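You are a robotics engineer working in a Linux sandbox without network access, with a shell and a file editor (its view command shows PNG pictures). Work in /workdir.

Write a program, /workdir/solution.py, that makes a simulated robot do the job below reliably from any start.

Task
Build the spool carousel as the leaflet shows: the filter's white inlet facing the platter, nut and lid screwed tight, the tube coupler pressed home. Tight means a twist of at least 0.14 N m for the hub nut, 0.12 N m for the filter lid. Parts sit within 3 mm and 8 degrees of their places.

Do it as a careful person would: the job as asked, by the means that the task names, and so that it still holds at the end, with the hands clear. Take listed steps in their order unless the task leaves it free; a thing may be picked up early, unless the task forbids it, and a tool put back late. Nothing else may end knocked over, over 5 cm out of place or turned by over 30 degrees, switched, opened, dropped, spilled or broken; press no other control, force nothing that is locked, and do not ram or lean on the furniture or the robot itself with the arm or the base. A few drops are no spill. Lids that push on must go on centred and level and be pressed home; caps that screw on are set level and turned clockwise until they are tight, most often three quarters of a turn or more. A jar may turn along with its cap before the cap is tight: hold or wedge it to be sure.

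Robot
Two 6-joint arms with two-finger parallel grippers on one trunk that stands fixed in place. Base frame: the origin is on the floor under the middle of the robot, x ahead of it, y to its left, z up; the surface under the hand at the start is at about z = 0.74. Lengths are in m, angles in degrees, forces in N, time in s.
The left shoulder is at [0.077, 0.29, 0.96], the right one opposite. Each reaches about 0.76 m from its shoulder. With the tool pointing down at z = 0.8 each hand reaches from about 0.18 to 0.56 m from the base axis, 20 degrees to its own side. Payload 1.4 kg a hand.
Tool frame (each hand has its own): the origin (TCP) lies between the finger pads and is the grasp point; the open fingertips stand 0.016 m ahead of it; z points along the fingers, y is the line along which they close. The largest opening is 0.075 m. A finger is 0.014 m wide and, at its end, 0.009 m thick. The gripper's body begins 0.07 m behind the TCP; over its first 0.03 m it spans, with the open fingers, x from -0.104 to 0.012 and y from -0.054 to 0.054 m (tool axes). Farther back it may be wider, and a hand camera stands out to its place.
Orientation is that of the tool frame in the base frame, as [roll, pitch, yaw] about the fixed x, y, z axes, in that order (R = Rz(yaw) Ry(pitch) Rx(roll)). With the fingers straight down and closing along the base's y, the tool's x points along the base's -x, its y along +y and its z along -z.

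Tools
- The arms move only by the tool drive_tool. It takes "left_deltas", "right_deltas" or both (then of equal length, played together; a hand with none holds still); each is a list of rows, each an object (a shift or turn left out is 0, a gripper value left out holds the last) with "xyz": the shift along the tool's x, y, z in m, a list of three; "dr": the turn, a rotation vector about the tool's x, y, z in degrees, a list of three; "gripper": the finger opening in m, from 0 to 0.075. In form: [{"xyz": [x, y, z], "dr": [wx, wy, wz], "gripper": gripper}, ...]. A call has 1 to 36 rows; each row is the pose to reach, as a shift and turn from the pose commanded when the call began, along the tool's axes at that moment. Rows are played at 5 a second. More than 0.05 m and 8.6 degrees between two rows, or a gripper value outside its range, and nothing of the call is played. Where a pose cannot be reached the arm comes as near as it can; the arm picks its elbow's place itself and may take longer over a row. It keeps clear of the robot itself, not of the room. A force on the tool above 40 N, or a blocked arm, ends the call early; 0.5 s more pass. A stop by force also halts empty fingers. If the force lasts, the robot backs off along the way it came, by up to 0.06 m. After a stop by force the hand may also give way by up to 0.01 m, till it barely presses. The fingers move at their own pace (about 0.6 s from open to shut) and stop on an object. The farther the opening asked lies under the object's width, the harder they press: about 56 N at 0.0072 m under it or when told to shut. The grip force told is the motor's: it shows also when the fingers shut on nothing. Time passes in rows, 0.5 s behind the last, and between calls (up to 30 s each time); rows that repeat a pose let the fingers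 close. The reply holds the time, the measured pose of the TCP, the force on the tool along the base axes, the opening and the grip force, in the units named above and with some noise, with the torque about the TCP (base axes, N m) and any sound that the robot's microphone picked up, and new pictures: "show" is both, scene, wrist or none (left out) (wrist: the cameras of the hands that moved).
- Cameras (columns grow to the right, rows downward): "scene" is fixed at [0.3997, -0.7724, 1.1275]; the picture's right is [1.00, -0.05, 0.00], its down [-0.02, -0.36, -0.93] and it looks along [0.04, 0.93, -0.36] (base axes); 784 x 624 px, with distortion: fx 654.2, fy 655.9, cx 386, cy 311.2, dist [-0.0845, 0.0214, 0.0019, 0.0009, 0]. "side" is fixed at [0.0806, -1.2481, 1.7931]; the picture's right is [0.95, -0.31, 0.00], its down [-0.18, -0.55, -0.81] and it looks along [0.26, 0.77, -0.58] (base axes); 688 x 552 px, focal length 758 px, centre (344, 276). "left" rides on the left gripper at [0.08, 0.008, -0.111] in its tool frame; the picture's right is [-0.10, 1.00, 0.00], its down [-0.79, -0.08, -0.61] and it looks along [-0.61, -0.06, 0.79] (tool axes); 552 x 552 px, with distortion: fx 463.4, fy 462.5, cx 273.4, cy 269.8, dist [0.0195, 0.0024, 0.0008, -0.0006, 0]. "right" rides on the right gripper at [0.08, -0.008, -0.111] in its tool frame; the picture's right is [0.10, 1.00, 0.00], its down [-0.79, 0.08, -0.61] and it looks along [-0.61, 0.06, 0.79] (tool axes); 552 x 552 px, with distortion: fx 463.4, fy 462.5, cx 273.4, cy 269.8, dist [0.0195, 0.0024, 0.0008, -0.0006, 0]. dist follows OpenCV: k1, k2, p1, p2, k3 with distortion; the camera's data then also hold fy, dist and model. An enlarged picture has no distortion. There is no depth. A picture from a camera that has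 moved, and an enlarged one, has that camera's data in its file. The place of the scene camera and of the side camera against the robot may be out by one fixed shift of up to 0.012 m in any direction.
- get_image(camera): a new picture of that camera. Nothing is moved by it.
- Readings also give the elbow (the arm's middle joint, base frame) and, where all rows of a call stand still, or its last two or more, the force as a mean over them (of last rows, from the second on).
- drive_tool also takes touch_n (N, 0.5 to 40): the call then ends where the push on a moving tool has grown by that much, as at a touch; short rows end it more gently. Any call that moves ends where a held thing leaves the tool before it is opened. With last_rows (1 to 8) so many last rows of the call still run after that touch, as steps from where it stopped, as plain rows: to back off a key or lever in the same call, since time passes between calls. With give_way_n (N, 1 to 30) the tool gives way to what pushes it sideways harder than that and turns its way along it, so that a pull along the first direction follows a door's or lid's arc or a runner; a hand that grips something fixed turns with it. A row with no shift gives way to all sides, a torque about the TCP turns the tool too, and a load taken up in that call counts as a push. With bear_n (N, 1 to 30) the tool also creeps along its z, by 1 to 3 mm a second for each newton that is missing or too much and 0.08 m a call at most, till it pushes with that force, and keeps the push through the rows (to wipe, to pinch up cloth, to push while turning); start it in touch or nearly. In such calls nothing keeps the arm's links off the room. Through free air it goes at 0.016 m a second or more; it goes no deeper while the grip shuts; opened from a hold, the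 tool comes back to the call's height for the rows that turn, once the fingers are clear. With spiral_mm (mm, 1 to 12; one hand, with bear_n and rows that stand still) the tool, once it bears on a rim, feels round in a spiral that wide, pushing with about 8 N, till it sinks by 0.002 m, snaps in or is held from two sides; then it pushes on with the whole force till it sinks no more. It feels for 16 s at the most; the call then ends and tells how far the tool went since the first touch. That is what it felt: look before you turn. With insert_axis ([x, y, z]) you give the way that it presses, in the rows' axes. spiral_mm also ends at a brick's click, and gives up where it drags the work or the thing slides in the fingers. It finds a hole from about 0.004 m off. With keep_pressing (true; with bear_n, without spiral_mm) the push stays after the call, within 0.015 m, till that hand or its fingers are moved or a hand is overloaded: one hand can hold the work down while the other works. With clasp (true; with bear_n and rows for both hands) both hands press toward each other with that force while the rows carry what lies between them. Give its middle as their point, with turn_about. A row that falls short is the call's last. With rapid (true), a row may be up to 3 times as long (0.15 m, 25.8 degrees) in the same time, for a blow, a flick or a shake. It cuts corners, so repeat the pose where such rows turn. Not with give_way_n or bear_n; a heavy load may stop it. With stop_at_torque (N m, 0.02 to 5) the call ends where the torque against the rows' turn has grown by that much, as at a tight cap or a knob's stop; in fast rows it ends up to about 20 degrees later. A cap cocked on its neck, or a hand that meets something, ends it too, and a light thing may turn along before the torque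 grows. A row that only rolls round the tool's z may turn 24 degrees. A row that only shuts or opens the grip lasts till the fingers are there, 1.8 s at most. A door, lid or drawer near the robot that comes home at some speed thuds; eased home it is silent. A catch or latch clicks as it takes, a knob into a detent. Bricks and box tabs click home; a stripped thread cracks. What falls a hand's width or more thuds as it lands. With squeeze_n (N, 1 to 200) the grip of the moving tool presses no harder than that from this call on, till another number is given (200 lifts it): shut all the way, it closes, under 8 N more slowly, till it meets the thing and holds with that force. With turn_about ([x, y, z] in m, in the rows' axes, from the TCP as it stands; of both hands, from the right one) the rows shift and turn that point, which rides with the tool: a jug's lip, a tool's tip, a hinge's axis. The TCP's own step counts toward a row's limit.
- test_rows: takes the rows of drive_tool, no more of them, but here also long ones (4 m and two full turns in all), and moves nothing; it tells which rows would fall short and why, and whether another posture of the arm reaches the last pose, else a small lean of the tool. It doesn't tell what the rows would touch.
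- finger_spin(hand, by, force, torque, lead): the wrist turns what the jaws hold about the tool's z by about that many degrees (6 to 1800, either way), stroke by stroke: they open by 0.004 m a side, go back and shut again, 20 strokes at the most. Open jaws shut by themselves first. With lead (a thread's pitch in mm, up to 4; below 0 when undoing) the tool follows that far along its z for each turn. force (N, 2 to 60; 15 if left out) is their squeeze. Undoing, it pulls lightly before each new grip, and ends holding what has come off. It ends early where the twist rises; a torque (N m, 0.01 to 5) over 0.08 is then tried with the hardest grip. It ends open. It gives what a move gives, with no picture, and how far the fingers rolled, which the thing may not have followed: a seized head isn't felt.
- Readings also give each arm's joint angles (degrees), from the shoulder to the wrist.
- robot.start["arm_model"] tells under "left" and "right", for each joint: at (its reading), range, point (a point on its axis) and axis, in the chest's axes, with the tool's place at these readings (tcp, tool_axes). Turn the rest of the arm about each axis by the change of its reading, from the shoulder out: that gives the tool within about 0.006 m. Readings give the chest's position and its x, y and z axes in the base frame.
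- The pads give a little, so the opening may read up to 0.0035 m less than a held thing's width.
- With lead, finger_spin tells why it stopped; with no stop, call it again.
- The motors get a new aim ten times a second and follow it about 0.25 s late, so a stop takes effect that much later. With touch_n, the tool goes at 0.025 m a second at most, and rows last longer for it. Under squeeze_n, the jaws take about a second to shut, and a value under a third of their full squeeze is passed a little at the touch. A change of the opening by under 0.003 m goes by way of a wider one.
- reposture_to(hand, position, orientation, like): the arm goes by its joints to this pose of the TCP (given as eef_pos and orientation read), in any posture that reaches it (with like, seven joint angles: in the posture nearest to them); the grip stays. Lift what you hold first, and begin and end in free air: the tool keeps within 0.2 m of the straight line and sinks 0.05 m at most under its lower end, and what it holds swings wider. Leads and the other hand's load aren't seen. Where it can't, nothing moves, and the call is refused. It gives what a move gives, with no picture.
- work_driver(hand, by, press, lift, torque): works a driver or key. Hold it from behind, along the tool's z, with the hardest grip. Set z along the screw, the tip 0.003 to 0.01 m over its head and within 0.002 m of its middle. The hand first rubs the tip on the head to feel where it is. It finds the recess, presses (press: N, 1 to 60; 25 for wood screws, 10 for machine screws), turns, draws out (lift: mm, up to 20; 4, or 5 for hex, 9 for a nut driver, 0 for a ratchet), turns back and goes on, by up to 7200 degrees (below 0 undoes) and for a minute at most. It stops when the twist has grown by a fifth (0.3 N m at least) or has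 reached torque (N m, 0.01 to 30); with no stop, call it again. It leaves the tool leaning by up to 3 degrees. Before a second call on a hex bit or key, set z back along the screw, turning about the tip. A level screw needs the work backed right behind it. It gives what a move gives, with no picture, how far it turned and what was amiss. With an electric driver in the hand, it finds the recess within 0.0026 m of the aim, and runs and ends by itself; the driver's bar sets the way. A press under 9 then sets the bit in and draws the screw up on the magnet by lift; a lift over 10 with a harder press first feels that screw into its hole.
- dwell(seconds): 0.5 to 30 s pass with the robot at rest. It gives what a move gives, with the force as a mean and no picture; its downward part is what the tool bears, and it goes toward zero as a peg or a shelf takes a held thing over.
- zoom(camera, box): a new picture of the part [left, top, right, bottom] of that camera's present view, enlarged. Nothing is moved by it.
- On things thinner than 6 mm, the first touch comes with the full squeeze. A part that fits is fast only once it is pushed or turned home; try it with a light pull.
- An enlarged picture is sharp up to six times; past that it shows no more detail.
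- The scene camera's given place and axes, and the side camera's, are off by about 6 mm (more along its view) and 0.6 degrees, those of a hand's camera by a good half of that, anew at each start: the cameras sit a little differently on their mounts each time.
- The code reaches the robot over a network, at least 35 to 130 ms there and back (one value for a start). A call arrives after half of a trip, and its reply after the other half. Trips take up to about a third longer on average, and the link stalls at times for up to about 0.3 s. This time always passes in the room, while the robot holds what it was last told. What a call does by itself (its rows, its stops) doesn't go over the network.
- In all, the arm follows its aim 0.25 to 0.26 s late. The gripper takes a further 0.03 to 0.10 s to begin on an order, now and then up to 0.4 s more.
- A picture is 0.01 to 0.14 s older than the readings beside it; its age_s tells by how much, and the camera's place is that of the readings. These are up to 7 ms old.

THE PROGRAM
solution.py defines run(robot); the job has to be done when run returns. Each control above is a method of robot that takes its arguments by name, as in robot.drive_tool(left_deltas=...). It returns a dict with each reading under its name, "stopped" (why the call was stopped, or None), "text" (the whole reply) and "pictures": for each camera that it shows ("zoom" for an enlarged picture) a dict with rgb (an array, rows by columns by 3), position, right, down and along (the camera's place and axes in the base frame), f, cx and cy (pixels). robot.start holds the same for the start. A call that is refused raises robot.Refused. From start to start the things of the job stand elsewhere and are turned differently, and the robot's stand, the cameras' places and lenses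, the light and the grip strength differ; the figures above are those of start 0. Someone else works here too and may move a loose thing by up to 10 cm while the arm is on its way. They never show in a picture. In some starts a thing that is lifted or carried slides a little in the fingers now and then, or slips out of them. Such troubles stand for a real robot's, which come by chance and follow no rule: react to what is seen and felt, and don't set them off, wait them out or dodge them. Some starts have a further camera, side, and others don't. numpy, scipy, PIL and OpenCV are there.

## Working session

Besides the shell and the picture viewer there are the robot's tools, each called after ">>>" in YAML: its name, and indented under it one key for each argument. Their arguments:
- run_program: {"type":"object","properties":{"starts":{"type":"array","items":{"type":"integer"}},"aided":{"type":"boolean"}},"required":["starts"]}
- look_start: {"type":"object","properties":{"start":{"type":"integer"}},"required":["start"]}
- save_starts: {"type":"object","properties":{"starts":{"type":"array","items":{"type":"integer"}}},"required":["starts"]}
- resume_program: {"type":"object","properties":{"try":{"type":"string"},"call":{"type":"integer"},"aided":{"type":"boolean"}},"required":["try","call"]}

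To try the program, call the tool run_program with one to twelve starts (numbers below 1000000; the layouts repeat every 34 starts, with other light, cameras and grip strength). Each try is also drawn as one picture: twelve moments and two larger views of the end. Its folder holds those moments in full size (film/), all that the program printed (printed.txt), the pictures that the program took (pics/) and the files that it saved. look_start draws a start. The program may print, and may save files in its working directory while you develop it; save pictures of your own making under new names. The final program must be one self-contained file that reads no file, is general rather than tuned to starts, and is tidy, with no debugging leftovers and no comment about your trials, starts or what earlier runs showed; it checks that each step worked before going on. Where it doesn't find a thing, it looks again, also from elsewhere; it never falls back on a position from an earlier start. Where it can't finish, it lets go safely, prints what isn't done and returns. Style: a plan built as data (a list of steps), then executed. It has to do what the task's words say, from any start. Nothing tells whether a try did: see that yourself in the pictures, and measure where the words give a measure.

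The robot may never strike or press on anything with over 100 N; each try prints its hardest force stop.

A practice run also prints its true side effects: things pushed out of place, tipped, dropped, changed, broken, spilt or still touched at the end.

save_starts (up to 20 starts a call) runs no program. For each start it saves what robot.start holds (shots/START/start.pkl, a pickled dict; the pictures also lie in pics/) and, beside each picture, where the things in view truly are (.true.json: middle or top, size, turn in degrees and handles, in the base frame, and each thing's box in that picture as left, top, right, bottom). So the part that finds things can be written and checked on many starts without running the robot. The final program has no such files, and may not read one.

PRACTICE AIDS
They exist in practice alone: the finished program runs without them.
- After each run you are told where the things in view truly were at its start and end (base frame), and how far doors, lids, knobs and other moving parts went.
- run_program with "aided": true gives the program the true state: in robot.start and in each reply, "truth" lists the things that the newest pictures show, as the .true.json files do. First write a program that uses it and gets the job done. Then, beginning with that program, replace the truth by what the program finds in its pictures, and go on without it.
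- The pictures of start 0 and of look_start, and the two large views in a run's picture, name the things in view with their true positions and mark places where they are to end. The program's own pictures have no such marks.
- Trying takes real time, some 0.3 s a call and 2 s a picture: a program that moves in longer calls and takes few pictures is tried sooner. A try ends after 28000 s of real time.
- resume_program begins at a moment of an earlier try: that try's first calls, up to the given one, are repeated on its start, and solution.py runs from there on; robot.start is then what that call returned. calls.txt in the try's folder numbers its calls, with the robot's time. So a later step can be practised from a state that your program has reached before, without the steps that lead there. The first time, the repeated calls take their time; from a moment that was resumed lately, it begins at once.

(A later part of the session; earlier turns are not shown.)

```bash
cd /workdir; ls; ls src dev | head -120; wc -l src/*.py
```

```text
__pycache__
dev
old
pics
runs
shots
solution.py
src
start0
state
tmp
dev:
__pycache__
_e.py
an1.py
an10.py
an11.py
an12.py
an13.py
an14.py
an15.py
an16.py
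an17.py
an18.py
an19.py
an2.py
an20.py
an21.py
an22.py
an23.py
an24.py
an25.py
an26.py
an27.py
an28.py
an29.py
an3.py
an30.py
an31.py
an32.py
an33.py
an34.py
an35.py
an36.py
an37.py
an38.py
an39.py
an4.py
an40.py
an41.py
an42.py
an43.py
an44.py
an45.py
an46.py
an47.py
an48.py
an49.py
an5.py
an50.py
an51.py
an52.py
an53.py
an54.py
an55.py
an56.py
an57.py
an58.py
an59.py
an6.py
an7.py
an8.py
an9.py
build.py
bundle.py
c_parts_dims.py
cal1.py
cal2.py
cal3.py
cal4.py
cal5.pkl
cal5.py
cal6.py
cal7.py
cal_005.pkl
close.py
det1.py
det2.py
det3.py
det4.py
dims.py
dims2.py
dims3.py
e40.py
e41.py
e42.py
e43.py
e44.py
e45.py
e46.py
e47.py
e48.py
e49.py
e50.py
e51.py
e52.py
e53.py
e54.py
e55.py
e56.py
e57.py
e58.py
ed.py
exp1.py
exp2.py
fake.py
finger.pkl
finger.py
finger2.pkl
finger2.py
harness.py
kin.py
lib.py
m.py
mm.py
ortho1.py
pics.py
prep.py
probe.pkl
rundet.sh
sum.sh
   194 src/a_geometry.py
   212 src/b_solids.py
   131 src/c_parts.py
   252 src/d_vision.py
   249 src/e_arm.py
    63 src/f_calibration.py
   297 src/g_finding.py
   143 src/h_room.py
   288 src/i_bench.py
    96 src/j_grasps.py
   294 src/k_handling.py
   102 src/l_screwing.py
   352 src/m_fitting.py
    32 src/n_plan.py
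  2705 total
```

```bash
cd /workdir; cat src/g_finding.py
```

```text
# ---------------------------------------------------------------------------------------------
# Finding things
# ---------------------------------------------------------------------------------------------

BENCH = ((0.15, 0.80), (-0.58, 0.58))
FARTHEST = 0.55
ON_THE_LEVEL = [0.01, 0.01, 1e-6, 1e-5, 1e-5, 20 * DEG]


@dataclass(eq=False)
class Thing:
    """Something on the table; `wound` is how many degrees it has been screwed on, `fast` that it is tight or snapped in."""
    kind: str
    pose: np.ndarray
    wound: float = 0.0
    fast: bool = False

    @property
    def shape(self):
        return SHAPES[self.kind]

    @property
    def middle(self):
        return apply(self.pose, self.shape.middle)

    @property
    def top(self):
        return apply(self.pose, self.shape.corners)[:, 2].max()

    @property
    def upright(self):
        return self.pose[2, 2] > 0.9

    @property
    def hold(self):
        kind = KINDS[self.kind]
        return kind.fallen if kind.fallen and not self.upright else kind.hold


def models(things, without=None):
    return [(t.shape, t.pose) for t in things if t is not without]


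def on_bench(point):
    return all(low < value < high for value, (low, high) in zip(point, BENCH))


def level_grid(step, height=TABLE, bounds=BENCH):
    x, y = np.meshgrid(*(np.arange(*b, step) for b in bounds), indexing='ij')
    return np.stack([x, y, np.full_like(x, height)], -1)


def blobs(view, colour, height, areas):
    """Where patches of a colour lie, taken to be at `height`, with an area in the given range."""
    mask = cv2.morphologyEx(view.mask(colour).astype(np.uint8), cv2.MORPH_CLOSE, np.ones((5, 5), np.uint8))
    _, _, stats, centres = cv2.connectedComponentsWithStats(mask)
    found = []
    for area, centre in zip(stats[1:, cv2.CC_STAT_AREA], centres[1:]):
        if area >= 8:
            point = view.on_level(centre, height)
            if areas[0] < area * view.pixel_size(point) ** 2 < areas[1] and on_bench(point):
                found.append(point)
    return found


def spots(view, spot, height):
    """Where a disc is brighter (or darker) than every part of a ring round it, and by how much."""
    cell, (x0, x1), (y0, y1) = min(spot.disc / 2, 2.5), *BENCH
    ground = np.array([[0, cell * MM, x0], [cell * MM, 0, y0], [0, 0, height]]) - np.outer(view.eye, UP)
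    onto = view.matrix @ view.place[:3, :3].T @ ground
    size = int((y1 - y0) / MM / cell), int((x1 - x0) / MM / cell)
    inner, outer = (cv2.warpPerspective(pick(spot.sign * view.image, 2), onto, size, flags=cv2.INTER_LINEAR | cv2.WARP_INVERSE_MAP,
                                        borderValue=border) for pick, border in ((np.min, -999), (np.max, 0)))
    reach = round(spot.ring / cell)
    ring = cv2.circle(np.zeros((2 * reach + 1,) * 2, np.uint8), (reach, reach), reach, 1)
    contrast = cv2.blur(inner, (int(1.5 * spot.disc / cell) | 1,) * 2) - cv2.dilate(cv2.blur(outer, (3, 3)), ring)
    rows, columns = np.nonzero((contrast > spot.least) & (contrast == cv2.dilate(contrast, np.ones_like(ring))))
    pixels = np.c_[columns, rows, np.ones(len(rows))] @ onto.T
    return [(view.on_level(pixel[:2] / pixel[2], height), strength)
            for pixel, strength in zip(pixels, contrast[rows, columns]) if 0 < pixel[2] < FARTHEST]


def floor_under(point, things):
    """The height of the table, or of a plate that lies above it, under a point."""
    heights = [TABLE]
    for thing in things:
        if thing.kind in ('base', 'tray', 'platter'):
            corners, local = thing.shape.solids[0].corners(), apply(inv(thing.pose), point)
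            inside = ((local > corners.min(0)) & (local < corners.max(0)))[:2].all()
            if inside and (thing.kind != 'platter' or 0.017 < np.hypot(*local[:2]) < thing.shape.radius):
                heights.append(thing.pose[2, 3] + corners[:, 2].max())
    return max(heights)


def hints(view, kind, rest, things):
    """For each hint in a picture of a part that lies in the manner of `rest`: the poses that it may have."""
    shape, cue = SHAPES[kind], KINDS[kind].cue
    if kind == 'tray':
        held = [(TRAY_SEATS[t.kind][:3, 3], t.pose[:3, 3]) for t in things if t.kind in TRAY_SEATS]
        pairs = [(seat, point, bearing(other - point) - bearing(other_seat - seat))
                 for (seat, point), (other_seat, other) in combinations(held, 2)
                 if abs(np.linalg.norm((other - point)[:2]) - np.linalg.norm(other_seat - seat)) < 0.02]
        return [[pose(p=[*point[:2], TABLE]) @ spin(angle + turn * DEG) @ pose(p=[*-seat[:2], 0]) for turn in range(-8, 9, 4)]
                for seat, point, angle in pairs[:1]]
    if isinstance(cue, Spot):
        mark = apply(rest, UP * cue.height * MM)
        points = [point for point, _ in spots(view, cue, TABLE + mark[2])]
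    else:
        coloured = shape.colours == cue
        mark, area = apply(rest, shape.dots[coloured].mean(0)), shape.area * coloured.mean()
        points = blobs(view, cue, TABLE + mark[2], (0.05 * area, 0.75 * area))
    period = shape.period if rest[2, 2] > 0.9 else np.pi if len(shape.solids) == 1 else 2 * np.pi
    step = min(period / 2, (0.002 if view.enlarged else 0.006) / shape.size)
    turns = np.arange(-16, 17, 4) * DEG if kind == 'leaflet' else np.arange(1e-6, period + 2e-6, step or 1)
    found = []
    for point in points:
        floor = TABLE if kind in TRAY_SEATS and rest is KINDS[kind].rests[0] else floor_under(point, things)
        point = view.on_level(view.project(point), floor + mark[2])
        if view.shows(point[None] + UP * 0.002, models(things)).all():
            found.append([pose(p=[*point[:2], floor]) @ spin(turn) @ pose(p=[*-mark[:2], 0]) @ rest for turn in turns])
    return found


def in_the_way(view, shape, T, things):
    """The models of those things that may hide some of a shape, or of what is just round it."""
    sight = apply(T, shape.middle) - view.eye
    return models(t for t in things for aside in [t.middle - view.eye]
                  if aside @ aside - (aside @ unit(sight)) ** 2 < (t.shape.size + shape.size + 0.015) ** 2)


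def spill(view, shape, T, colour, others):
    """The share of the ground just round a shape that has the shape's colour."""
    middle = apply(T, shape.middle)
    reach = np.linalg.norm((apply(T, shape.corners) - middle)[:, :2], axis=1).max()
    ring = middle + polar(reach + 5 * MM, np.arange(24) * 15 * DEG, 0.0)
    return view.share(colour, ring, others + [(shape, T)])


def best_guess(view, kind, guesses, things, reach=0.012):
    """The (score, pose) of the best of some guesses at a part's pose. A true find scores about 0.6."""
    shape, cue = SHAPES[kind], KINDS[kind].cue
    others = in_the_way(view, shape, guesses[0], things)
    if cue in HUES and kind != 'leaflet' and spill(view, shape, guesses[0], cue, others) > 0.3:
        return 0.0, guesses[0]
    shares = np.array([colour_share(view, shape, T, others) for T in guesses[::4]]).repeat(4)
    tried = [slide(view, shape, T, reach, others) for T, share in zip(guesses, shares) if share > max(0.3, 0.6 * shares.max())]
    T, edges = max(tried, key=lambda pair: pair[1] * (0.5 + colour_share(view, shape, pair[0], others)), default=(guesses[0], 0.0))
    if edges > 0.3:
        T = fit_edges([view], shape, T, ON_THE_LEVEL, 3 * MM, others).pose
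        edges = slide(view, shape, T, 0, others)[1]
    return edges * colour_share(view, shape, T, others), T


def glints(view, things):
    """The (score, pose) of each likely ball in a picture. From afar its outline is too faint to go by."""
    glint, found, circle = KINDS['ball'].cue, [], polar(1.0, np.arange(16) * 22.5 * DEG, 0.0)
    for point, contrast in spots(view, glint, TABLE + glint.height * MM):
        floor = floor_under(point, things)
        point = view.on_level(view.project(point), floor + glint.height * MM)
        T = pose(p=[*point[:2], floor])
        others = in_the_way(view, SHAPES['ball'], T, things)
        if view.shows(np.r_[[point], point + 0.002 * circle], others).all() and view.share('steel', point + 0.006 * circle, others) > 0.75:
            found.append((min(contrast / 55, 1) * min(0.3 + view.share('table', point + 0.022 * circle, others), 1), T))
    return found


def likeness(view, kind, T, others):
    """How much a part's surface looks as it should in an enlarged picture, from 0 to 1.

    A ball's is mottled, except where it mirrors the plain table.
    """
    if kind != 'ball':
        return colour_share(view, SHAPES[kind], T, others)
    middle, count = apply(T, SHAPES[kind].middle), np.arange(150)
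    outward = unit(unit(view.eye - middle) + UP * (T[2, 3] < TABLE + 3 * MM))
    patch = polar(np.sqrt(count / 150) * 5.5 * MM, count * 2.4, 0.0)[:, None] + polar(0.25 * MM, np.arange(6) * 60 * DEG, 0.0)
    points = middle + outward * SHAPES[kind].radius + patch @ view.place[:3, :3].T
    seen = view.shows(points[:, 0], others)
    return min(np.median(view.sample(view.image, view.project(points))[seen].std(1).mean(1)) / 7.8, 1) if seen.sum() > 30 else 0.0


def sightings(view, kind, rest, things):
    if kind == 'ball':
        return glints(view, things)
    return [best_guess(view, kind, guesses, things) for guesses in hints(view, kind, rest, things)]


def leaning(view, part, floor):
    """Poses in which a part may lean on an edge, all of them where a picture shows it."""
    turned = spin(heading(part.pose)) @ pose(p=-part.shape.middle)
    poses = [pose(rot(polar(tilt * DEG, way * DEG, 0.0))) @ turned for tilt, way in product((20, 45), range(0, 360, 45))]
    return [shifted(T, view.on_level(view.project(part.middle), floor - apply(T, part.shape.corners)[:, 2].min())) for T in poses]


def look_alikes(shape, T):
    """A pose and, for a lying part that is as long as it is thick, the one at right angles to it."""
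    middle, stubby = pose(p=apply(T, shape.middle)), T[2, 2] < 0.9 and abs(shape.height - 2 * shape.radius) < 2 * MM
    return [T] + [middle @ spin(90 * DEG) @ inv(middle) @ T] * int(stubby)


def taken(point, things):
    """Whether a part is already known to lie at a point. On a wide one that is built in, another may have fallen."""
    return any(np.linalg.norm((t.middle - point)[:2]) < min(t.shape.radius, 0.02 if t.pose[2, 3] > TABLE + 0.004 else 1) + 0.004
               for t in things if t.kind not in ('base', 'tray', 'leaflet'))


def search(views, kind, things):
    """The (score, pose) of each place at which the pictures agree on a part of some kind, the best first."""
    shape, found = SHAPES[kind], []
    for rest in KINDS[kind].rests:
        marks = [(score, T, view) for view in views for score, T in sightings(view, kind, rest, things) if score > 0.15]
        marks = [mark for mark in marks if not taken(apply(mark[1], shape.middle), things)]
        marks.sort(key=lambda mark: -mark[0] / mark[2].pixel_size(mark[1][:3, 3]) ** 0.5)
        while marks:
            _, T, best = marks[0]
            near = [np.linalg.norm(apply(mark[1], shape.middle) - apply(T, shape.middle)) < 0.014 for mark in marks]
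            scores = {view: score for score, _, view in reversed([m for m, n in zip(marks, near) if n])}
            marks = [m for m, n in zip(marks, near) if not n]
            dots, limit = apply(T, shape.dots[::10]), min(1.6 * best.pixel_size(T[:3, 3]), FARTHEST / best.focus[0])
            for view in views:
                if view.pixel_size(T[:3, 3]) < limit and view.shows(dots, in_the_way(view, shape, T, things)).mean() > 0.9:
                    scores.setdefault(view, 0.0)
            found.append((np.mean(sorted(scores.values())[-3:]) * (1 - 0.1 / len(scores)) * (1 if rest[2, 2] > 0.9 or kind == 'felt' else 0.7), T))
        if kind != 'felt' and any(score > 0.55 for score, _ in found):
            break
    return sorted(found, key=lambda pair: -pair[0])


def refine(views, thing, things):
    """A thing's pose from the nearest few pictures together; one alone misjudges how far off a tall or long thing is."""
    shape, others, dots = thing.shape, models(things, thing), apply(thing.pose, thing.shape.dots[::10])
    near = sorted((view for view in views if view.shows(dots).mean() > 0.6), key=lambda view: view.pixel_size(thing.middle))[:4]
    guesses = [thing.pose] + [slide(view, shape, thing.pose, 0.015, others)[0] for view in near]
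    return max((fit_edges(near, shape, T, ON_THE_LEVEL, 3 * MM, others) for T in guesses), key=lambda fit: fit.share).pose


def fit_base(view, guesses):
    """Fits the base from some rough guesses, allowing for an uncalibrated camera. Gives the best fit if it is any good."""
    shape, best = SHAPES['base'], None
    for T in guesses:
        T = slide(view, shape, T, 0.025)[0]
        for start in (10, 6, 3):
            fit = fit_edges([view], shape, T, [0.02] * 3 + [3 * DEG] * 3, start * MM)
            T = fit.pose
        if fit.seen > 120 and fit.share > (best.share if best else 0.55):
            best = fit
            if best.share > 0.85:
                break
    return best


def find_base(view):
    """Searches a picture for the base by its orange socket."""
    guesses = [pose(rot(UP * a), [*point[:2], TABLE]) @ at(-120)
               for point in blobs(view, 'orange', TABLE + 0.016, (120e-6, 1400e-6)) for a in np.arange(0, 360, 7.5) * DEG]
    shares = np.array([colour_share(view, SHAPES['base'], T) for T in guesses])
    return fit_base(view, [guesses[i] for i in np.argsort(-shares)[:6] if shares[i] > 0.55])


def find_pushed_base(view, was, others):
    """The best fit of the base round a pose that it has been pushed from; `others` gives what hides it at any pose."""
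    shape, span = SHAPES['base'], np.linspace(-0.1, 0.1, 7)
    guesses = [shifted(was, [x, y, 0]) @ spin(turn * DEG) for x, y, turn in product(span, span, range(-20, 21, 5)) if np.hypot(x, y) < 0.125]
    tried = [slide(view, shape, T, 0.02, others(T)) for T in guesses]
    tried.sort(key=lambda pair: (0.2 - pair[1]) * min(outline(view, shape, pair[0], others(pair[0]))[2].sum(), 120))
    fits = [fit_edges([view], shape, T, [0.01, 0.01, MM, 0.3 * DEG, 0.3 * DEG, 8 * DEG], 5 * MM, others(T)) for T, _ in tried[:20]]
    return max(fits, key=lambda fit: (fit.share - 0.5) * fit.seen)


def find_wall(views):
    """How far to the left the table's grey gives way to the wall's warmer tint."""
    grid = level_grid(0.004, bounds=((0.32, 0.72), (0.34, 0.70)))[::3]
    rise, count = np.zeros(grid.shape[1] - 8), np.zeros(grid.shape[1] - 8)
    for view in views:
        red, _, blue = np.moveaxis(view.sample(view.image, view.project(grid)), -1, 0)
        tint = np.where(view.shows(grid.reshape(-1, 3)).reshape(red.shape), (red - blue) / (red + blue + 1), np.nan)
        steps = np.clip(tint[:, 8:] - tint[:, :-8], -0.02, 0.02)
        rise, count = rise + np.nansum(steps, 0), count + np.isfinite(steps).sum(0)
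    return grid[0, np.convolve(rise / (count + 5), np.ones(7), 'same').argmax() + 4, 1]


def find_clutter(views, things):
    """Boxes round the coloured things that are not of the kit."""
    cells = level_grid(0.005, TABLE + 0.01)
    votes = np.zeros(cells.shape[:2])
    for view in views:
        pixels = view.project(cells)
        inside = ((pixels > 0) & (pixels < view.size - 1)).all(-1)
        u, v = pixels[inside].round().astype(int).T
        votes[inside] += view.mask('vivid')[v, u] - 1.0 * view.mask('table')[v, u]
    known = Room([box for t in things for box in footprints(t.shape, t.pose)], wall=1.0).distance(cells - UP * 0.009)
    count, labels = cv2.connectedComponents(((votes > 0) & (known > 0.015)).astype(np.uint8))
    patches = [cells[labels == k][:, :2].astype(np.float32) for k in range(1, count)]
    return [(*centre, angle * DEG, size[0] / 2, size[1] / 2, 0.005, TABLE + 0.03)
            for centre, size, angle in (cv2.minAreaRect(patch) for patch in patches if len(patch) >= 4)]
```

```bash
cd /workdir; cat src/c_parts.py src/i_bench.py
```

```text
# ---------------------------------------------------------------------------------------------
# The kit. Each part has its origin in the middle of its underside; the base has it under the axle.
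# ---------------------------------------------------------------------------------------------

def at(x=0.0, y=0.0, z=0.0, turn=0.0):
    """A pose given in mm and degrees."""
    return pose(rot(UP * turn * DEG), np.array([x, y, z]) * MM)


def make_base():
    wall = [(x, side * x, z) for x, z in ((6.2, 6), (10.2, 6), (10.2, 26), (7.2, 26), (6.2, 25)) for side in (-1, 1)]
    return Shape([plate('dark', (-71.9, 139.9), (-71.9, 71.9), (1.8, 6), 0.8), tube('steel', 36, 48, 6, 6.05),
                  Turned('steel', [(0, 6), (3.87, 6), (3.87, 65.6), (2.9, 67), (0, 67)])]
                 + [Convex('orange', wall, at(120, turn=a)) for a in range(0, 360, 90)], 2 * np.pi)


def make_cage():
    solids = [tube('yellow', 4.4, 12, 0, 17.2)]
    for turn in range(0, 360, 60):
        pocket = at(turn=turn) @ at(42)
        solids += [tube('yellow', 9.95, 13.5, 0, 6.1, pocket), block('yellow', (11, 29.5), (-3, 3), (0, 4.5), at(turn=turn)),
                   block('yellow', (12.5, 29.5), (-3, 3), (0, 4.5), pocket @ at(turn=120))]
    return Shape(solids, 60 * DEG)


def make_housing():
    cup = [(0, 14.6), (15.4, 14.6), (16, 15.2), (16, 32.2), (13.45, 32.2), (13.45, 37.8), (10.55, 37.8), (10.55, 18), (0, 18)]
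    inlet = [(0, 15.5), (4, 15.5), (4, 21.2), (4.9, 24.2), (0, 24.2)]
    return Shape([prism('orange', 4, [(10.2, 0), (10.2, 14.6)]), Turned('orange', cup),
                  Turned('pale', inlet, pose(rot([0, -np.pi / 2, 0]), UP * 24.3 * MM))], 2 * np.pi)


def make_tray():
    pin = [(0, 6), (6.5, 6), (6.5, 16), (3.5, 16), (3.5, 21), (0, 21)]
    return Shape([block('pale', (-140, 140), (-50, 50), (2, 6)), block('pale', (-10, 10), (-10, 10), (6, 18), at(0, 27.5)),
                  tube('pale', 3.2, 6.8, 6, 15, at(55, 27.5))]
                 + [Turned('pale', pin, at(x, 27.5)) for x in (-115, -60)]
                 + [tube('pale', 6.5, 9.5, 6, 9, at(x, -27.3)) for x in range(-115, 116, 46)], 2 * np.pi)


def make_leaflet():
    """The leaning sheet, known by the teal disc in its lower corner."""
    sheet = pose(rot([0, -61.7 * DEG, 0]), np.array([-21.7, 0, 3.4]) * MM)
    return Shape([block('pale', (0, 297), (-85, 334), (-3, 0), sheet), block('dark', (11, 79.7), (-65.3, 34.9), (0, 0.05), sheet),
                  tube('teal', 12, 29.5, 0.05, 0.1, sheet @ at(45.8))], 2 * np.pi)


SHAPES = {
    'base': make_base(), 'cage': make_cage(), 'housing': make_housing(), 'tray': make_tray(), 'leaflet': make_leaflet(),
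    'ball': Shape([Ball('steel', 9.5)]),
    'platter': Shape([disc('teal', 4.6, 65, 4, 0.8), tube('dark', 52, 60, 4, 4.3),
                      Turned('teal', [(4.6, 4), (17, 4), (17, 25.3), (16.3, 26), (11.4, 26), (11.4, 19), (4.6, 19)])]),
    'adapter': Shape([Turned('pale', [(17.45, 0), (25.75, 0), (25.75, 11.7), (21.65, 21.8), (17.45, 21.8)])]),
    'bearing': Shape([disc('steel', 4.05, 11, 7, 0.55), tube('red', 6, 9.42, 7, 7.03)]),
    'washer': Shape([disc('yellow', 4.6, 9.95, 2, 0.45)]),
    'nut': Shape([disc('green', 4.4, 14.2, 12, 0.3, lobes=(10, 1.75))], 36 * DEG),
    'post': Shape([prism('blue', 4, [(5, 0), (6.03, 1), (6.03, 79), (5, 80)], flat=0.8)], 90 * DEG),
    'felt': Shape([disc('pink', 0, 10, 19.2, 0.95)]),
    'lid': Shape([disc('dark', 3.2, 17.6, 12.7, 0.45, lobes=(18, 0.88))], 20 * DEG),
    'coupler': Shape([Turned('yellow', [(0, 0), (2, 0), (2.95, 1.2), (2.95, 6), (0, 6)]), prism('yellow', 6, [(6, 6), (6, 17)]),
                      tube('blue', 0, 5.03, 17, 20), tube('pale', 0, 2, 20, 46)], 60 * DEG),
}
POST_IN_HOLDER = Shape([prism('blue', 4, [(6.03, 11.2), (6.03, 79), (5, 80)], flat=0.8)], 90 * DEG)
CUP, INLET = Shape(SHAPES['housing'].solids[:-1]), Shape(SHAPES['housing'].solids[-1:])
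TRAY_SEATS = {'bearing': at(-115, 27.5, 16), 'washer': at(-60, 27.5, 16), 'post': at(0, 27.5, 6)}


def lying(radius, roll=0.0):
    """The pose of a part that has fallen on its side."""
    return at(z=radius) @ pose(rot([0, np.pi / 2, 0])) @ at(turn=roll)


@dataclass(frozen=True)
class Spot:
    """How a grey part shows from above: a disc, at some height, that is brighter (sign 1) or darker than a ring."""
    height: float
    disc: float
    ring: float
    sign: int
    least: float


@dataclass(frozen=True)
class Hold:
    """Where the fingers take a part: its width there, their ends' height and how much higher these may be, in mm.

    sides: the yaws, in degrees, from which the hand may come; squeeze: how hard it holds, in N;
    shown: the least share of its edges that a picture of it in the fingers must show.
    """
    width: float
    tips: float
    slack: float = 4.0
    sides: tuple = tuple(range(0, 360, 10))
    squeeze: float = 25
    shown: float = 0.6

    @property
    def opening(self):
        """How far the fingers are open, in m, as they come down on it."""
        return (self.width + 11) * MM


@dataclass(frozen=True)
class Kind:
    """cue: the colour or the Spot that gives a part away; rests: the poses in which it may lie;
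    fallen: how it is held if it lies on its side and `hold` will not do for that."""
    cue: object
    hold: Hold = None
    rests: tuple = (at(),)
    fallen: Hold = None


KINDS = {
    'leaflet': Kind('teal'),
    'platter': Kind('teal', Hold(34, 10, shown=0.3)),
    'cage': Kind('yellow', Hold(24, 8, shown=0.3)),
    'post': Kind('blue', Hold(12, 58, sides=(0, 90, 180, 270), shown=0.3), (at(z=6), lying(6))),
    'bearing': Kind('red', Hold(22, 2.5, slack=2), (at(z=16), at())),
    'washer': Kind('yellow', Hold(20, -4, slack=3), (at(z=16), at())),
    'tray': Kind('pale'),
    'housing': Kind('orange', Hold(32, 16, sides=(*range(0, 41, 10), *range(140, 221, 10), *range(320, 360, 10)), shown=0.3),
                    (at(), lying(16, 90), lying(16, 0), lying(16, -90))),
    'nut': Kind('green', Hold(27.5, 3)),
    'felt': Kind('pink', Hold(20, 10), (at(), lying(10))),
    'coupler': Kind('blue', Hold(12, 9.5, sides=tuple(range(30, 360, 60)), squeeze=40), (at(), lying(6)), Hold(4, 29, squeeze=40)),
    'adapter': Kind(Spot(22, 13, 19.5, -1, 10), Hold(51.5, 3)),
    'lid': Kind(Spot(8, 14, 27, -1, 20), Hold(35, 3)),
    'ball': Kind(Spot(13, 2.5, 8, 1, 12), Hold(19, 4.5, slack=3, shown=0)),
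}


# ---------------------------------------------------------------------------------------------
# The bench: the arms, and what they have seen
# ---------------------------------------------------------------------------------------------

# Where the left hand goes to look over the table (x, y, z, yaw and pitch in degrees); the right one mirrors it.
SURVEY = [(0.22, 0.16, 0.95, 15, -20), (0.26, 0.08, 1.0, 30, 0), (0.26, 0.28, 1.0, 45, 0), (0.30, 0.28, 1.0, 75, 0),
          (0.50, 0.28, 0.95, 45, 10), (0.46, 0.28, 1.0, 15, 10), (0.46, 0.12, 0.95, -30, 10), (0.30, 0.16, 1.0, -60, 10)]
# Until it has been seen, the table is taken to be covered with things, and with taller ones at the back.
UNSEEN = [(0.45, 0, 0, 0.3, 0.6, 0, 0.84), (0.88, 0, 0, 0.3, 0.6, 0, 0.93), (0.93, 0, 0, 0.3, 0.6, 0, 1.01)]
CLOSE_BY = [3 * MM, 3 * MM, 0.3 * MM, 0.3 * DEG, 0.3 * DEG, 10 * DEG]
ASKEW = [3 * MM, 3 * MM, 1.5 * MM, 10 * DEG, 10 * DEG, 10 * DEG]


class Bench:
    """Keeps the poses of the things that are known; `built` lists those that are in their places."""

    def __init__(self, robot, plan):
        self.arms = [Arm(robot, 'left', 1), Arm(robot, 'right', -1)]
        self.counts = Counter(['leaflet', 'tray'] + [step.kind for step in plan])
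        self.things, self.built, self.mistakes = [], [], []
        self.clutter, self.wall, self.area = UNSEEN, 0.42, None
        self.working = None

    def all(self, kind):
        return [t for t in self.things if t.kind == kind]

    def loose(self, kind):
        return [t for t in self.all(kind) if t not in self.built]

    @property
    def base(self):
        return self.built[0]

    def besides(self, *things):
        return [t for t in self.things if t not in things]

    # Getting about

    def nearest_first(self, point):
        return sorted(self.arms, key=lambda arm: np.linalg.norm(point - arm.chain.shoulder))

    def room(self, arm, *ignored):
        """What an arm must keep clear of."""
        side = arm.chain.side
        body = [(0.07, 0.3 * side, 0, 0, 0, 0.06, 1.1), (0.2, -0.33 * side, 0, 0.2, 0.08, 0, 1.4)]
        boxes = [box for t in self.besides(*ignored) if t.kind != 'leaflet'
                 for box in footprints(t.shape, t.pose) if box[-1] > TABLE + 7.5 * MM]
        return Room(boxes + body + reckoned_shelf(arm) + self.clutter, next((t.pose for t in self.all('leaflet')), None), self.wall)

    def go(self, arm, T, grip=None, load=None, show=True):
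        """Takes an arm to a pose, with the other one out of its way."""
        if self.working is not arm:
            if self.working:
                self.park(self.working)
            arm.anchor()
        self.working = arm
        spheres = hull(max(arm.width, grip or 0))
        room = self.room(arm)
        if load:
            spheres, room = np.vstack([spheres, load.spheres]), self.room(arm, load.part)
        arm.follow(route(arm, T, room, spheres, 0.03 if load else 0.045), hold=2, grip=grip, show=show)

    def park(self, arm):
        self.go(arm, tool_pose([0.27, 0.33 * arm.chain.side, 1.05], 0, 14 * DEG), show=False)
        self.working = None

    def tour(self, arm, poses):
        """Pictures from those of some poses that an arm gets to."""
        views = []
        for T in poses:
            with suppress(Trouble):
                self.go(arm, T, WIDE_OPEN)
                views.append(arm.look())
        return views

    def survey(self, arm, variant=0):
        """Pictures of an arm's half of the table; each variant looks from somewhat different places."""
        side, shift = arm.chain.side, (-1) ** variant * min(variant, 1) * np.array([0.02, 0.04, 0, 12, 0])
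        return self.tour(arm, [tool_pose([x, y * side, z], yaw * side * DEG, pitch * DEG)
                               for x, y, z, yaw, pitch in SURVEY + shift])

    def circle(self, arm, point, count, distances=(0.22, 0.28, 0.35)):
        """Poses, as different as may be, from which an arm sees a point."""
        poses = viewpoints(arm, point, self.room(arm), distances)
        angles = arm.true.inverse(poses)
        easy = (angles[:, 1] > -15 * DEG) & (abs(angles[:, 5]) < 85 * DEG)
        poses, angles = poses[easy], angles[easy] * [2, 1.5, 1.5, 1.5, 2.5, 0.7]
        chosen = [np.linalg.norm(angles - angles.mean(0), axis=1).argmin()] if len(poses) else []
        while 0 < len(chosen) < count:
            chosen.append(np.linalg.norm(angles[:, None] - angles[chosen], axis=2).min(1).argmax())
        return poses[chosen[:1] + sorted(chosen[1:], key=lambda i: angles[i, 5])]

    def looks(self, arm, point, count, distances, load=None):
        """Pictures of a point, for as long as they are asked for: from where the hand is, then from round about."""
        if arm is self.working:
            yield arm.look()
        for T in self.circle(arm, point, count, distances):
            self.go(arm, T, load=load)
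            yield arm.look()

    # Getting to know the table

    def prepare(self):
        """Looks the table over, calibrates both arms on the base and finds the parts."""
        for arm in self.arms:
            self.park(arm)
        pictures, base = {arm: [] for arm in self.arms}, None
        for variant in range(3):
            for arm in self.arms:
                views = self.survey(arm, variant)
                balance_white(arm, views)
                find_mount(arm, views)
                pictures[arm] += [view.source for view in views]
            fits = [fit for arm in self.arms for source in pictures[arm] if (fit := find_base(arm.view(*source)))]
            if fits:
                base = max(fits, key=lambda fit: (fit.share - 0.45) * fit.seen).pose
                break
        if base is None:
            raise Trouble('the base is not to be seen')
        self.things = [Thing('base', self.calibrate_both(on_table(base)))]
        self.built = self.things[:]
        log('shelf', [np.array(reckoned_shelf(arm))[:, [3, 6]].T / MM for arm in self.arms])  #DEV
        views = [arm.view(*source) for arm in self.arms for source in pictures[arm]]
        self.take_stock(views)
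        for variant in (1, 2):
            if self.missing():
                views += [view for arm in self.arms[::-1] for view in self.survey(arm, variant)]
                self.take_stock(views[-2 * len(SURVEY):])
        if not self.all('leaflet'):
            raise Trouble('the leaflet is not to be seen')
        places = np.array([t.middle[:2] for t in self.things if t.kind != 'leaflet'])
        beyond = (0.45, places[:, 1].min() - 0.4, 0, 0.4, 0.3, 0, TABLE + 0.085)
        self.wall, self.clutter, self.area = find_wall(views), find_clutter(views, self.things) + [beyond], ConvexHull(places)

    def calibrate_both(self, base):
        """Calibrates the arms in turn, till it is clear that the base has stayed where it was. Gives its pose."""
        bases, seen = {}, {}
        for arm in self.arms[::-1] * 3:
            base, seen[arm] = self.calibrate_on(arm, base)
            stayed = any(apart(base, T) < (0.008 if other is arm else 0.028) for other, T in bases.items())
            log('  agree', [step_text(base, T) for T in bases.values()])  #DEV
            bases[arm] = base
            if stayed:
                one, other = bases.values()
                base = nudged(one, difference(other, one) / 2)
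                log('  reconciled', apply(base, [0.034, 0, 0]) / MM, heading(base) / DEG, [calibrate(a, seen[a], base, f)[1].mean().round(2) for a in self.arms for f in (1, 1e-5)])  #DEV
                for each in self.arms:
                    calibrate(each, seen[each], base, 1e-5)
                return base
        raise Trouble('the arms do not agree on where the base is')

    def calibrate_on(self, arm, base):
        """Calibrates an arm on pictures of the base from all sides. Gives the base's pose and the sightings."""
        for distances in ((0.22, 0.28, 0.35), (0.25, 0.32), (0.24, 0.3, 0.38)):
            seen, misses = [], np.array([])
            for T in self.circle(arm, apply(base, [0.025, 0, 0]), 8, distances):
                for view in self.tour(arm, [T]):
                    fit = fit_base(view, [raised(base, z) @ spin(turn * DEG) for z in (0, 0.02, -0.02) for turn in (0, -6, 6, -12, 12)])
                    fit = fit if fit and fit.share > 0.74 else find_base(view)
                    if fit and fit.share > 0.74:
                        seen.append((view, fit))
                        base, misses = calibrate(arm, seen, on_table(seen[0][1].pose), 1)
            log(arm.name, 'calibration', misses.round(1), np.array([f.share for _, f in seen]))  #DEV
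            if (misses < 3).sum() >= max(5, len(misses) - 2):
                return base, seen
            base = on_table(seen[-1][1].pose) if seen else base
            arm.adjust(arm.USUAL)
        raise Trouble(f'the {arm.name} arm could not be calibrated')

    def missing(self):
        return [kind for kind in KINDS if len(self.all(kind)) < self.counts[kind]]

    def take_stock(self, views):
        """Searches pictures for whatever is missing. Mere glints, and places that have misled before, need a better score."""
        known = len(self.things)
        for kind in self.missing():
            for score, T in search(views, kind, self.things):
                thing = Thing(kind, T)
                doubts = (kind == 'ball') + sum(k == kind and np.linalg.norm(thing.middle - p) < 0.012 for k, p in self.mistakes)
                if doubts < 2 and score > 0.25 + 0.15 * doubts and kind in self.missing() and not taken(thing.middle, self.all(kind)):
                    self.things.append(thing)
                    log('found', kind, round(score, 2), T[:3, 3] / MM, 'lying' * int(T[2, 2] < 0.9))  #DEV
        for thing in reversed(self.things[known:]):
            if thing.kind == 'post' and thing.upright and self.all('tray'):
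                thing.pose = raised(thing.pose, floor_under(thing.middle, self.things) - thing.pose[2, 3])
            if thing.kind in ('post', 'tray'):
                thing.pose = refine(views, thing, self.things)

    def lose(self, part):
        """Forgets a part that is not where it was thought to be, and looks for it, unless it cannot have come off."""
        if part.wound < 200 and not part.fast:
            self.things.remove(part)
            self.mistakes.append((part.kind, part.middle))
            self.recover(part.kind, np.r_[part.middle[:2], TABLE])

    def recover(self, kind, point):
        """Looks for a part that has gone from a point: first round there, then all over the table."""
        arms, known = self.nearest_first(point), len(self.all(kind))
        self.take_stock(self.tour(arms[0], self.circle(arms[0], point, 3, (0.25, 0.3))))
        for variant, arm in product(range(3), arms):
            if len(self.all(kind)) == known:
                self.take_stock(self.survey(arm, variant))
        if len(self.all(kind)) == known:
            self.mistakes.clear()

    # Keeping track

    def shift(self, thing, T):
        """Takes a new pose for a thing; what is built moves with the base, and the balls with their cage."""
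        for part in self.besides(thing):
            if (part in self.built or part.wound > 0) and (thing is self.base or (thing.kind, part.kind) == ('cage', 'ball')):
                part.pose = T @ inv(thing.pose) @ part.pose
        thing.pose = T

    def track(self, view, thing, reach=0.014):
        """Brings a thing's pose up to date from a picture. Tells whether it was found near where it should be."""
        others = self.besides(thing)
        if thing.kind == 'ball':
            near = [(score, T) for score, T in glints(view, others) if apart(T, thing.pose) < reach]
            score, T = max(near, key=lambda pair: pair[0], default=(0.0, None))
        else:
            score, T = best_guess(view, thing.kind, [thing.pose], others, reach)
        if score > 0.4:
            self.shift(thing, T)
        return score > 0.4

    def track_around(self, view, part):
        """Brings up to date a part and its neighbours, if they show well in a picture and are not too tall or long to judge."""
        for thing in self.besides(*self.built):
            near = np.linalg.norm(thing.middle - part.middle) < 0.1 + thing.shape.radius
            if near and thing.kind not in ('leaflet', 'tray', 'post') and view.shows(apply(thing.pose, thing.shape.dots)).mean() > 0.7:
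                if not self.track(view, thing) and thing is part:
                    self.track(view, thing, 0.03)

    def measure(self, arm, thing, guesses=None, spread=CLOSE_BY, reach=0.006, view=None, least=0.2):
        """Fits a thing to an enlarged picture. Gives the fit, or None if its edges and colours match less than `least`."""
        view = view or arm.zoom(thing.middle, thing.shape.size + reach + 0.002)
        shape, guesses = thing.shape, guesses or [thing.pose]
        ignored = self.all('tray') if thing.kind == 'post' else []
        others = in_the_way(view, shape, thing.pose, self.besides(thing, *ignored))
        if thing.kind == 'post' and guesses[0][2, 2] > 0.9 and guesses[0][2, 3] > TABLE + 3 * MM:
            shape = POST_IN_HOLDER
        view.confine(shape)
        tried = [pair for T in guesses for turn in shape.turns for pair in slides(view, shape, T @ spin(turn), reach, others, 4)]
        fit = best_fit(view, shape, tried, spread, others)
        if fit.share < 0.88 and shape.height > 4 * shape.radius:
            ahead = unit((thing.middle - view.eye) * [1, 1, 0])
            fit = fit_rod(view, shape, fit.pose, np.outer(np.linspace(-1, 1, 11), ahead * max(reach, 0.006)), spread, others, 0)
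        if thing.kind == 'housing' and fit.share > 0.4 and thing not in self.built:
            fit = best_turn(view, fit, spread, others)
        colours = likeness(view, thing.kind, fit.pose, others)
        show(view, f'{thing.kind} {fit.share:.2f} {colours:.2f}', [(shape, fit.pose, others)])  #DEV
        log('  measure', thing.kind, f'{fit.share:.2f} {colours:.2f} {fit.seen:.0f}', step_text(fit.pose, thing.pose))  #DEV
        return fit if fit.share > 0.3 and colours > 0.5 and fit.share * colours > least and fit.seen > 10 else None

    def locate(self, arm, part, reach):
        """Measures where a loose part is, and in which of its ways it lies. If it isn't there, it is looked for."""
        view, rests = arm.zoom(part.middle, part.shape.size + reach + 0.002), KINDS[part.kind].rests
        best = self.measure(arm, part, reach=reach, view=view)
        for rest in rests if len(rests) > 1 and (best is None or best.share < 0.85) else ():
            margin = 0.25 if part.kind == 'post' and (rest[2, 2] > 0.9) != part.upright else 0.06
            for score, T in sightings(view, part.kind, rest, self.besides(part)):
                likely = score > 0.2 and not taken(T[:3, 3], self.besides(part))
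                fit = likely and self.measure(arm, part, look_alikes(part.shape, T), reach=0.003, view=view)
                if fit and fit.share > (best.share + margin if best else 0.5):
                    best = fit
        if part.kind not in ('ball', 'post') and (best is None or best.share < 0.7):
            guesses = leaning(view, part, floor_under(part.middle, self.besides(part)))
            fit = self.measure(arm, part, guesses, ASKEW, 0.004, view)
            best = fit if fit and fit.share > 0.85 else best
        if best is None:
            self.lose(part)
            raise Trouble(f'the {part.kind} was not where it had been seen')
        part.pose = best.pose

    def scrutinize(self, part):
        """Takes a close look at a loose part."""
        dots, others = apply(part.pose, part.shape.dots), models(t for t in self.things if t.top > part.top)
        for arm in self.nearest_first(part.middle):
            poses = sorted(self.circle(arm, part.middle, 8, (0.18, 0.22, 0.28)),
                           key=lambda T: round(hidden(dots, (T @ arm.camera)[:3, 3], others).mean(), 1))
            for view in self.tour(arm, poses[:1]):
                self.track_around(view, part)
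                return self.locate(arm, part, 0.01)
        self.lose(part)
        raise Trouble(f'the {part.kind} cannot be seen from close by')
```

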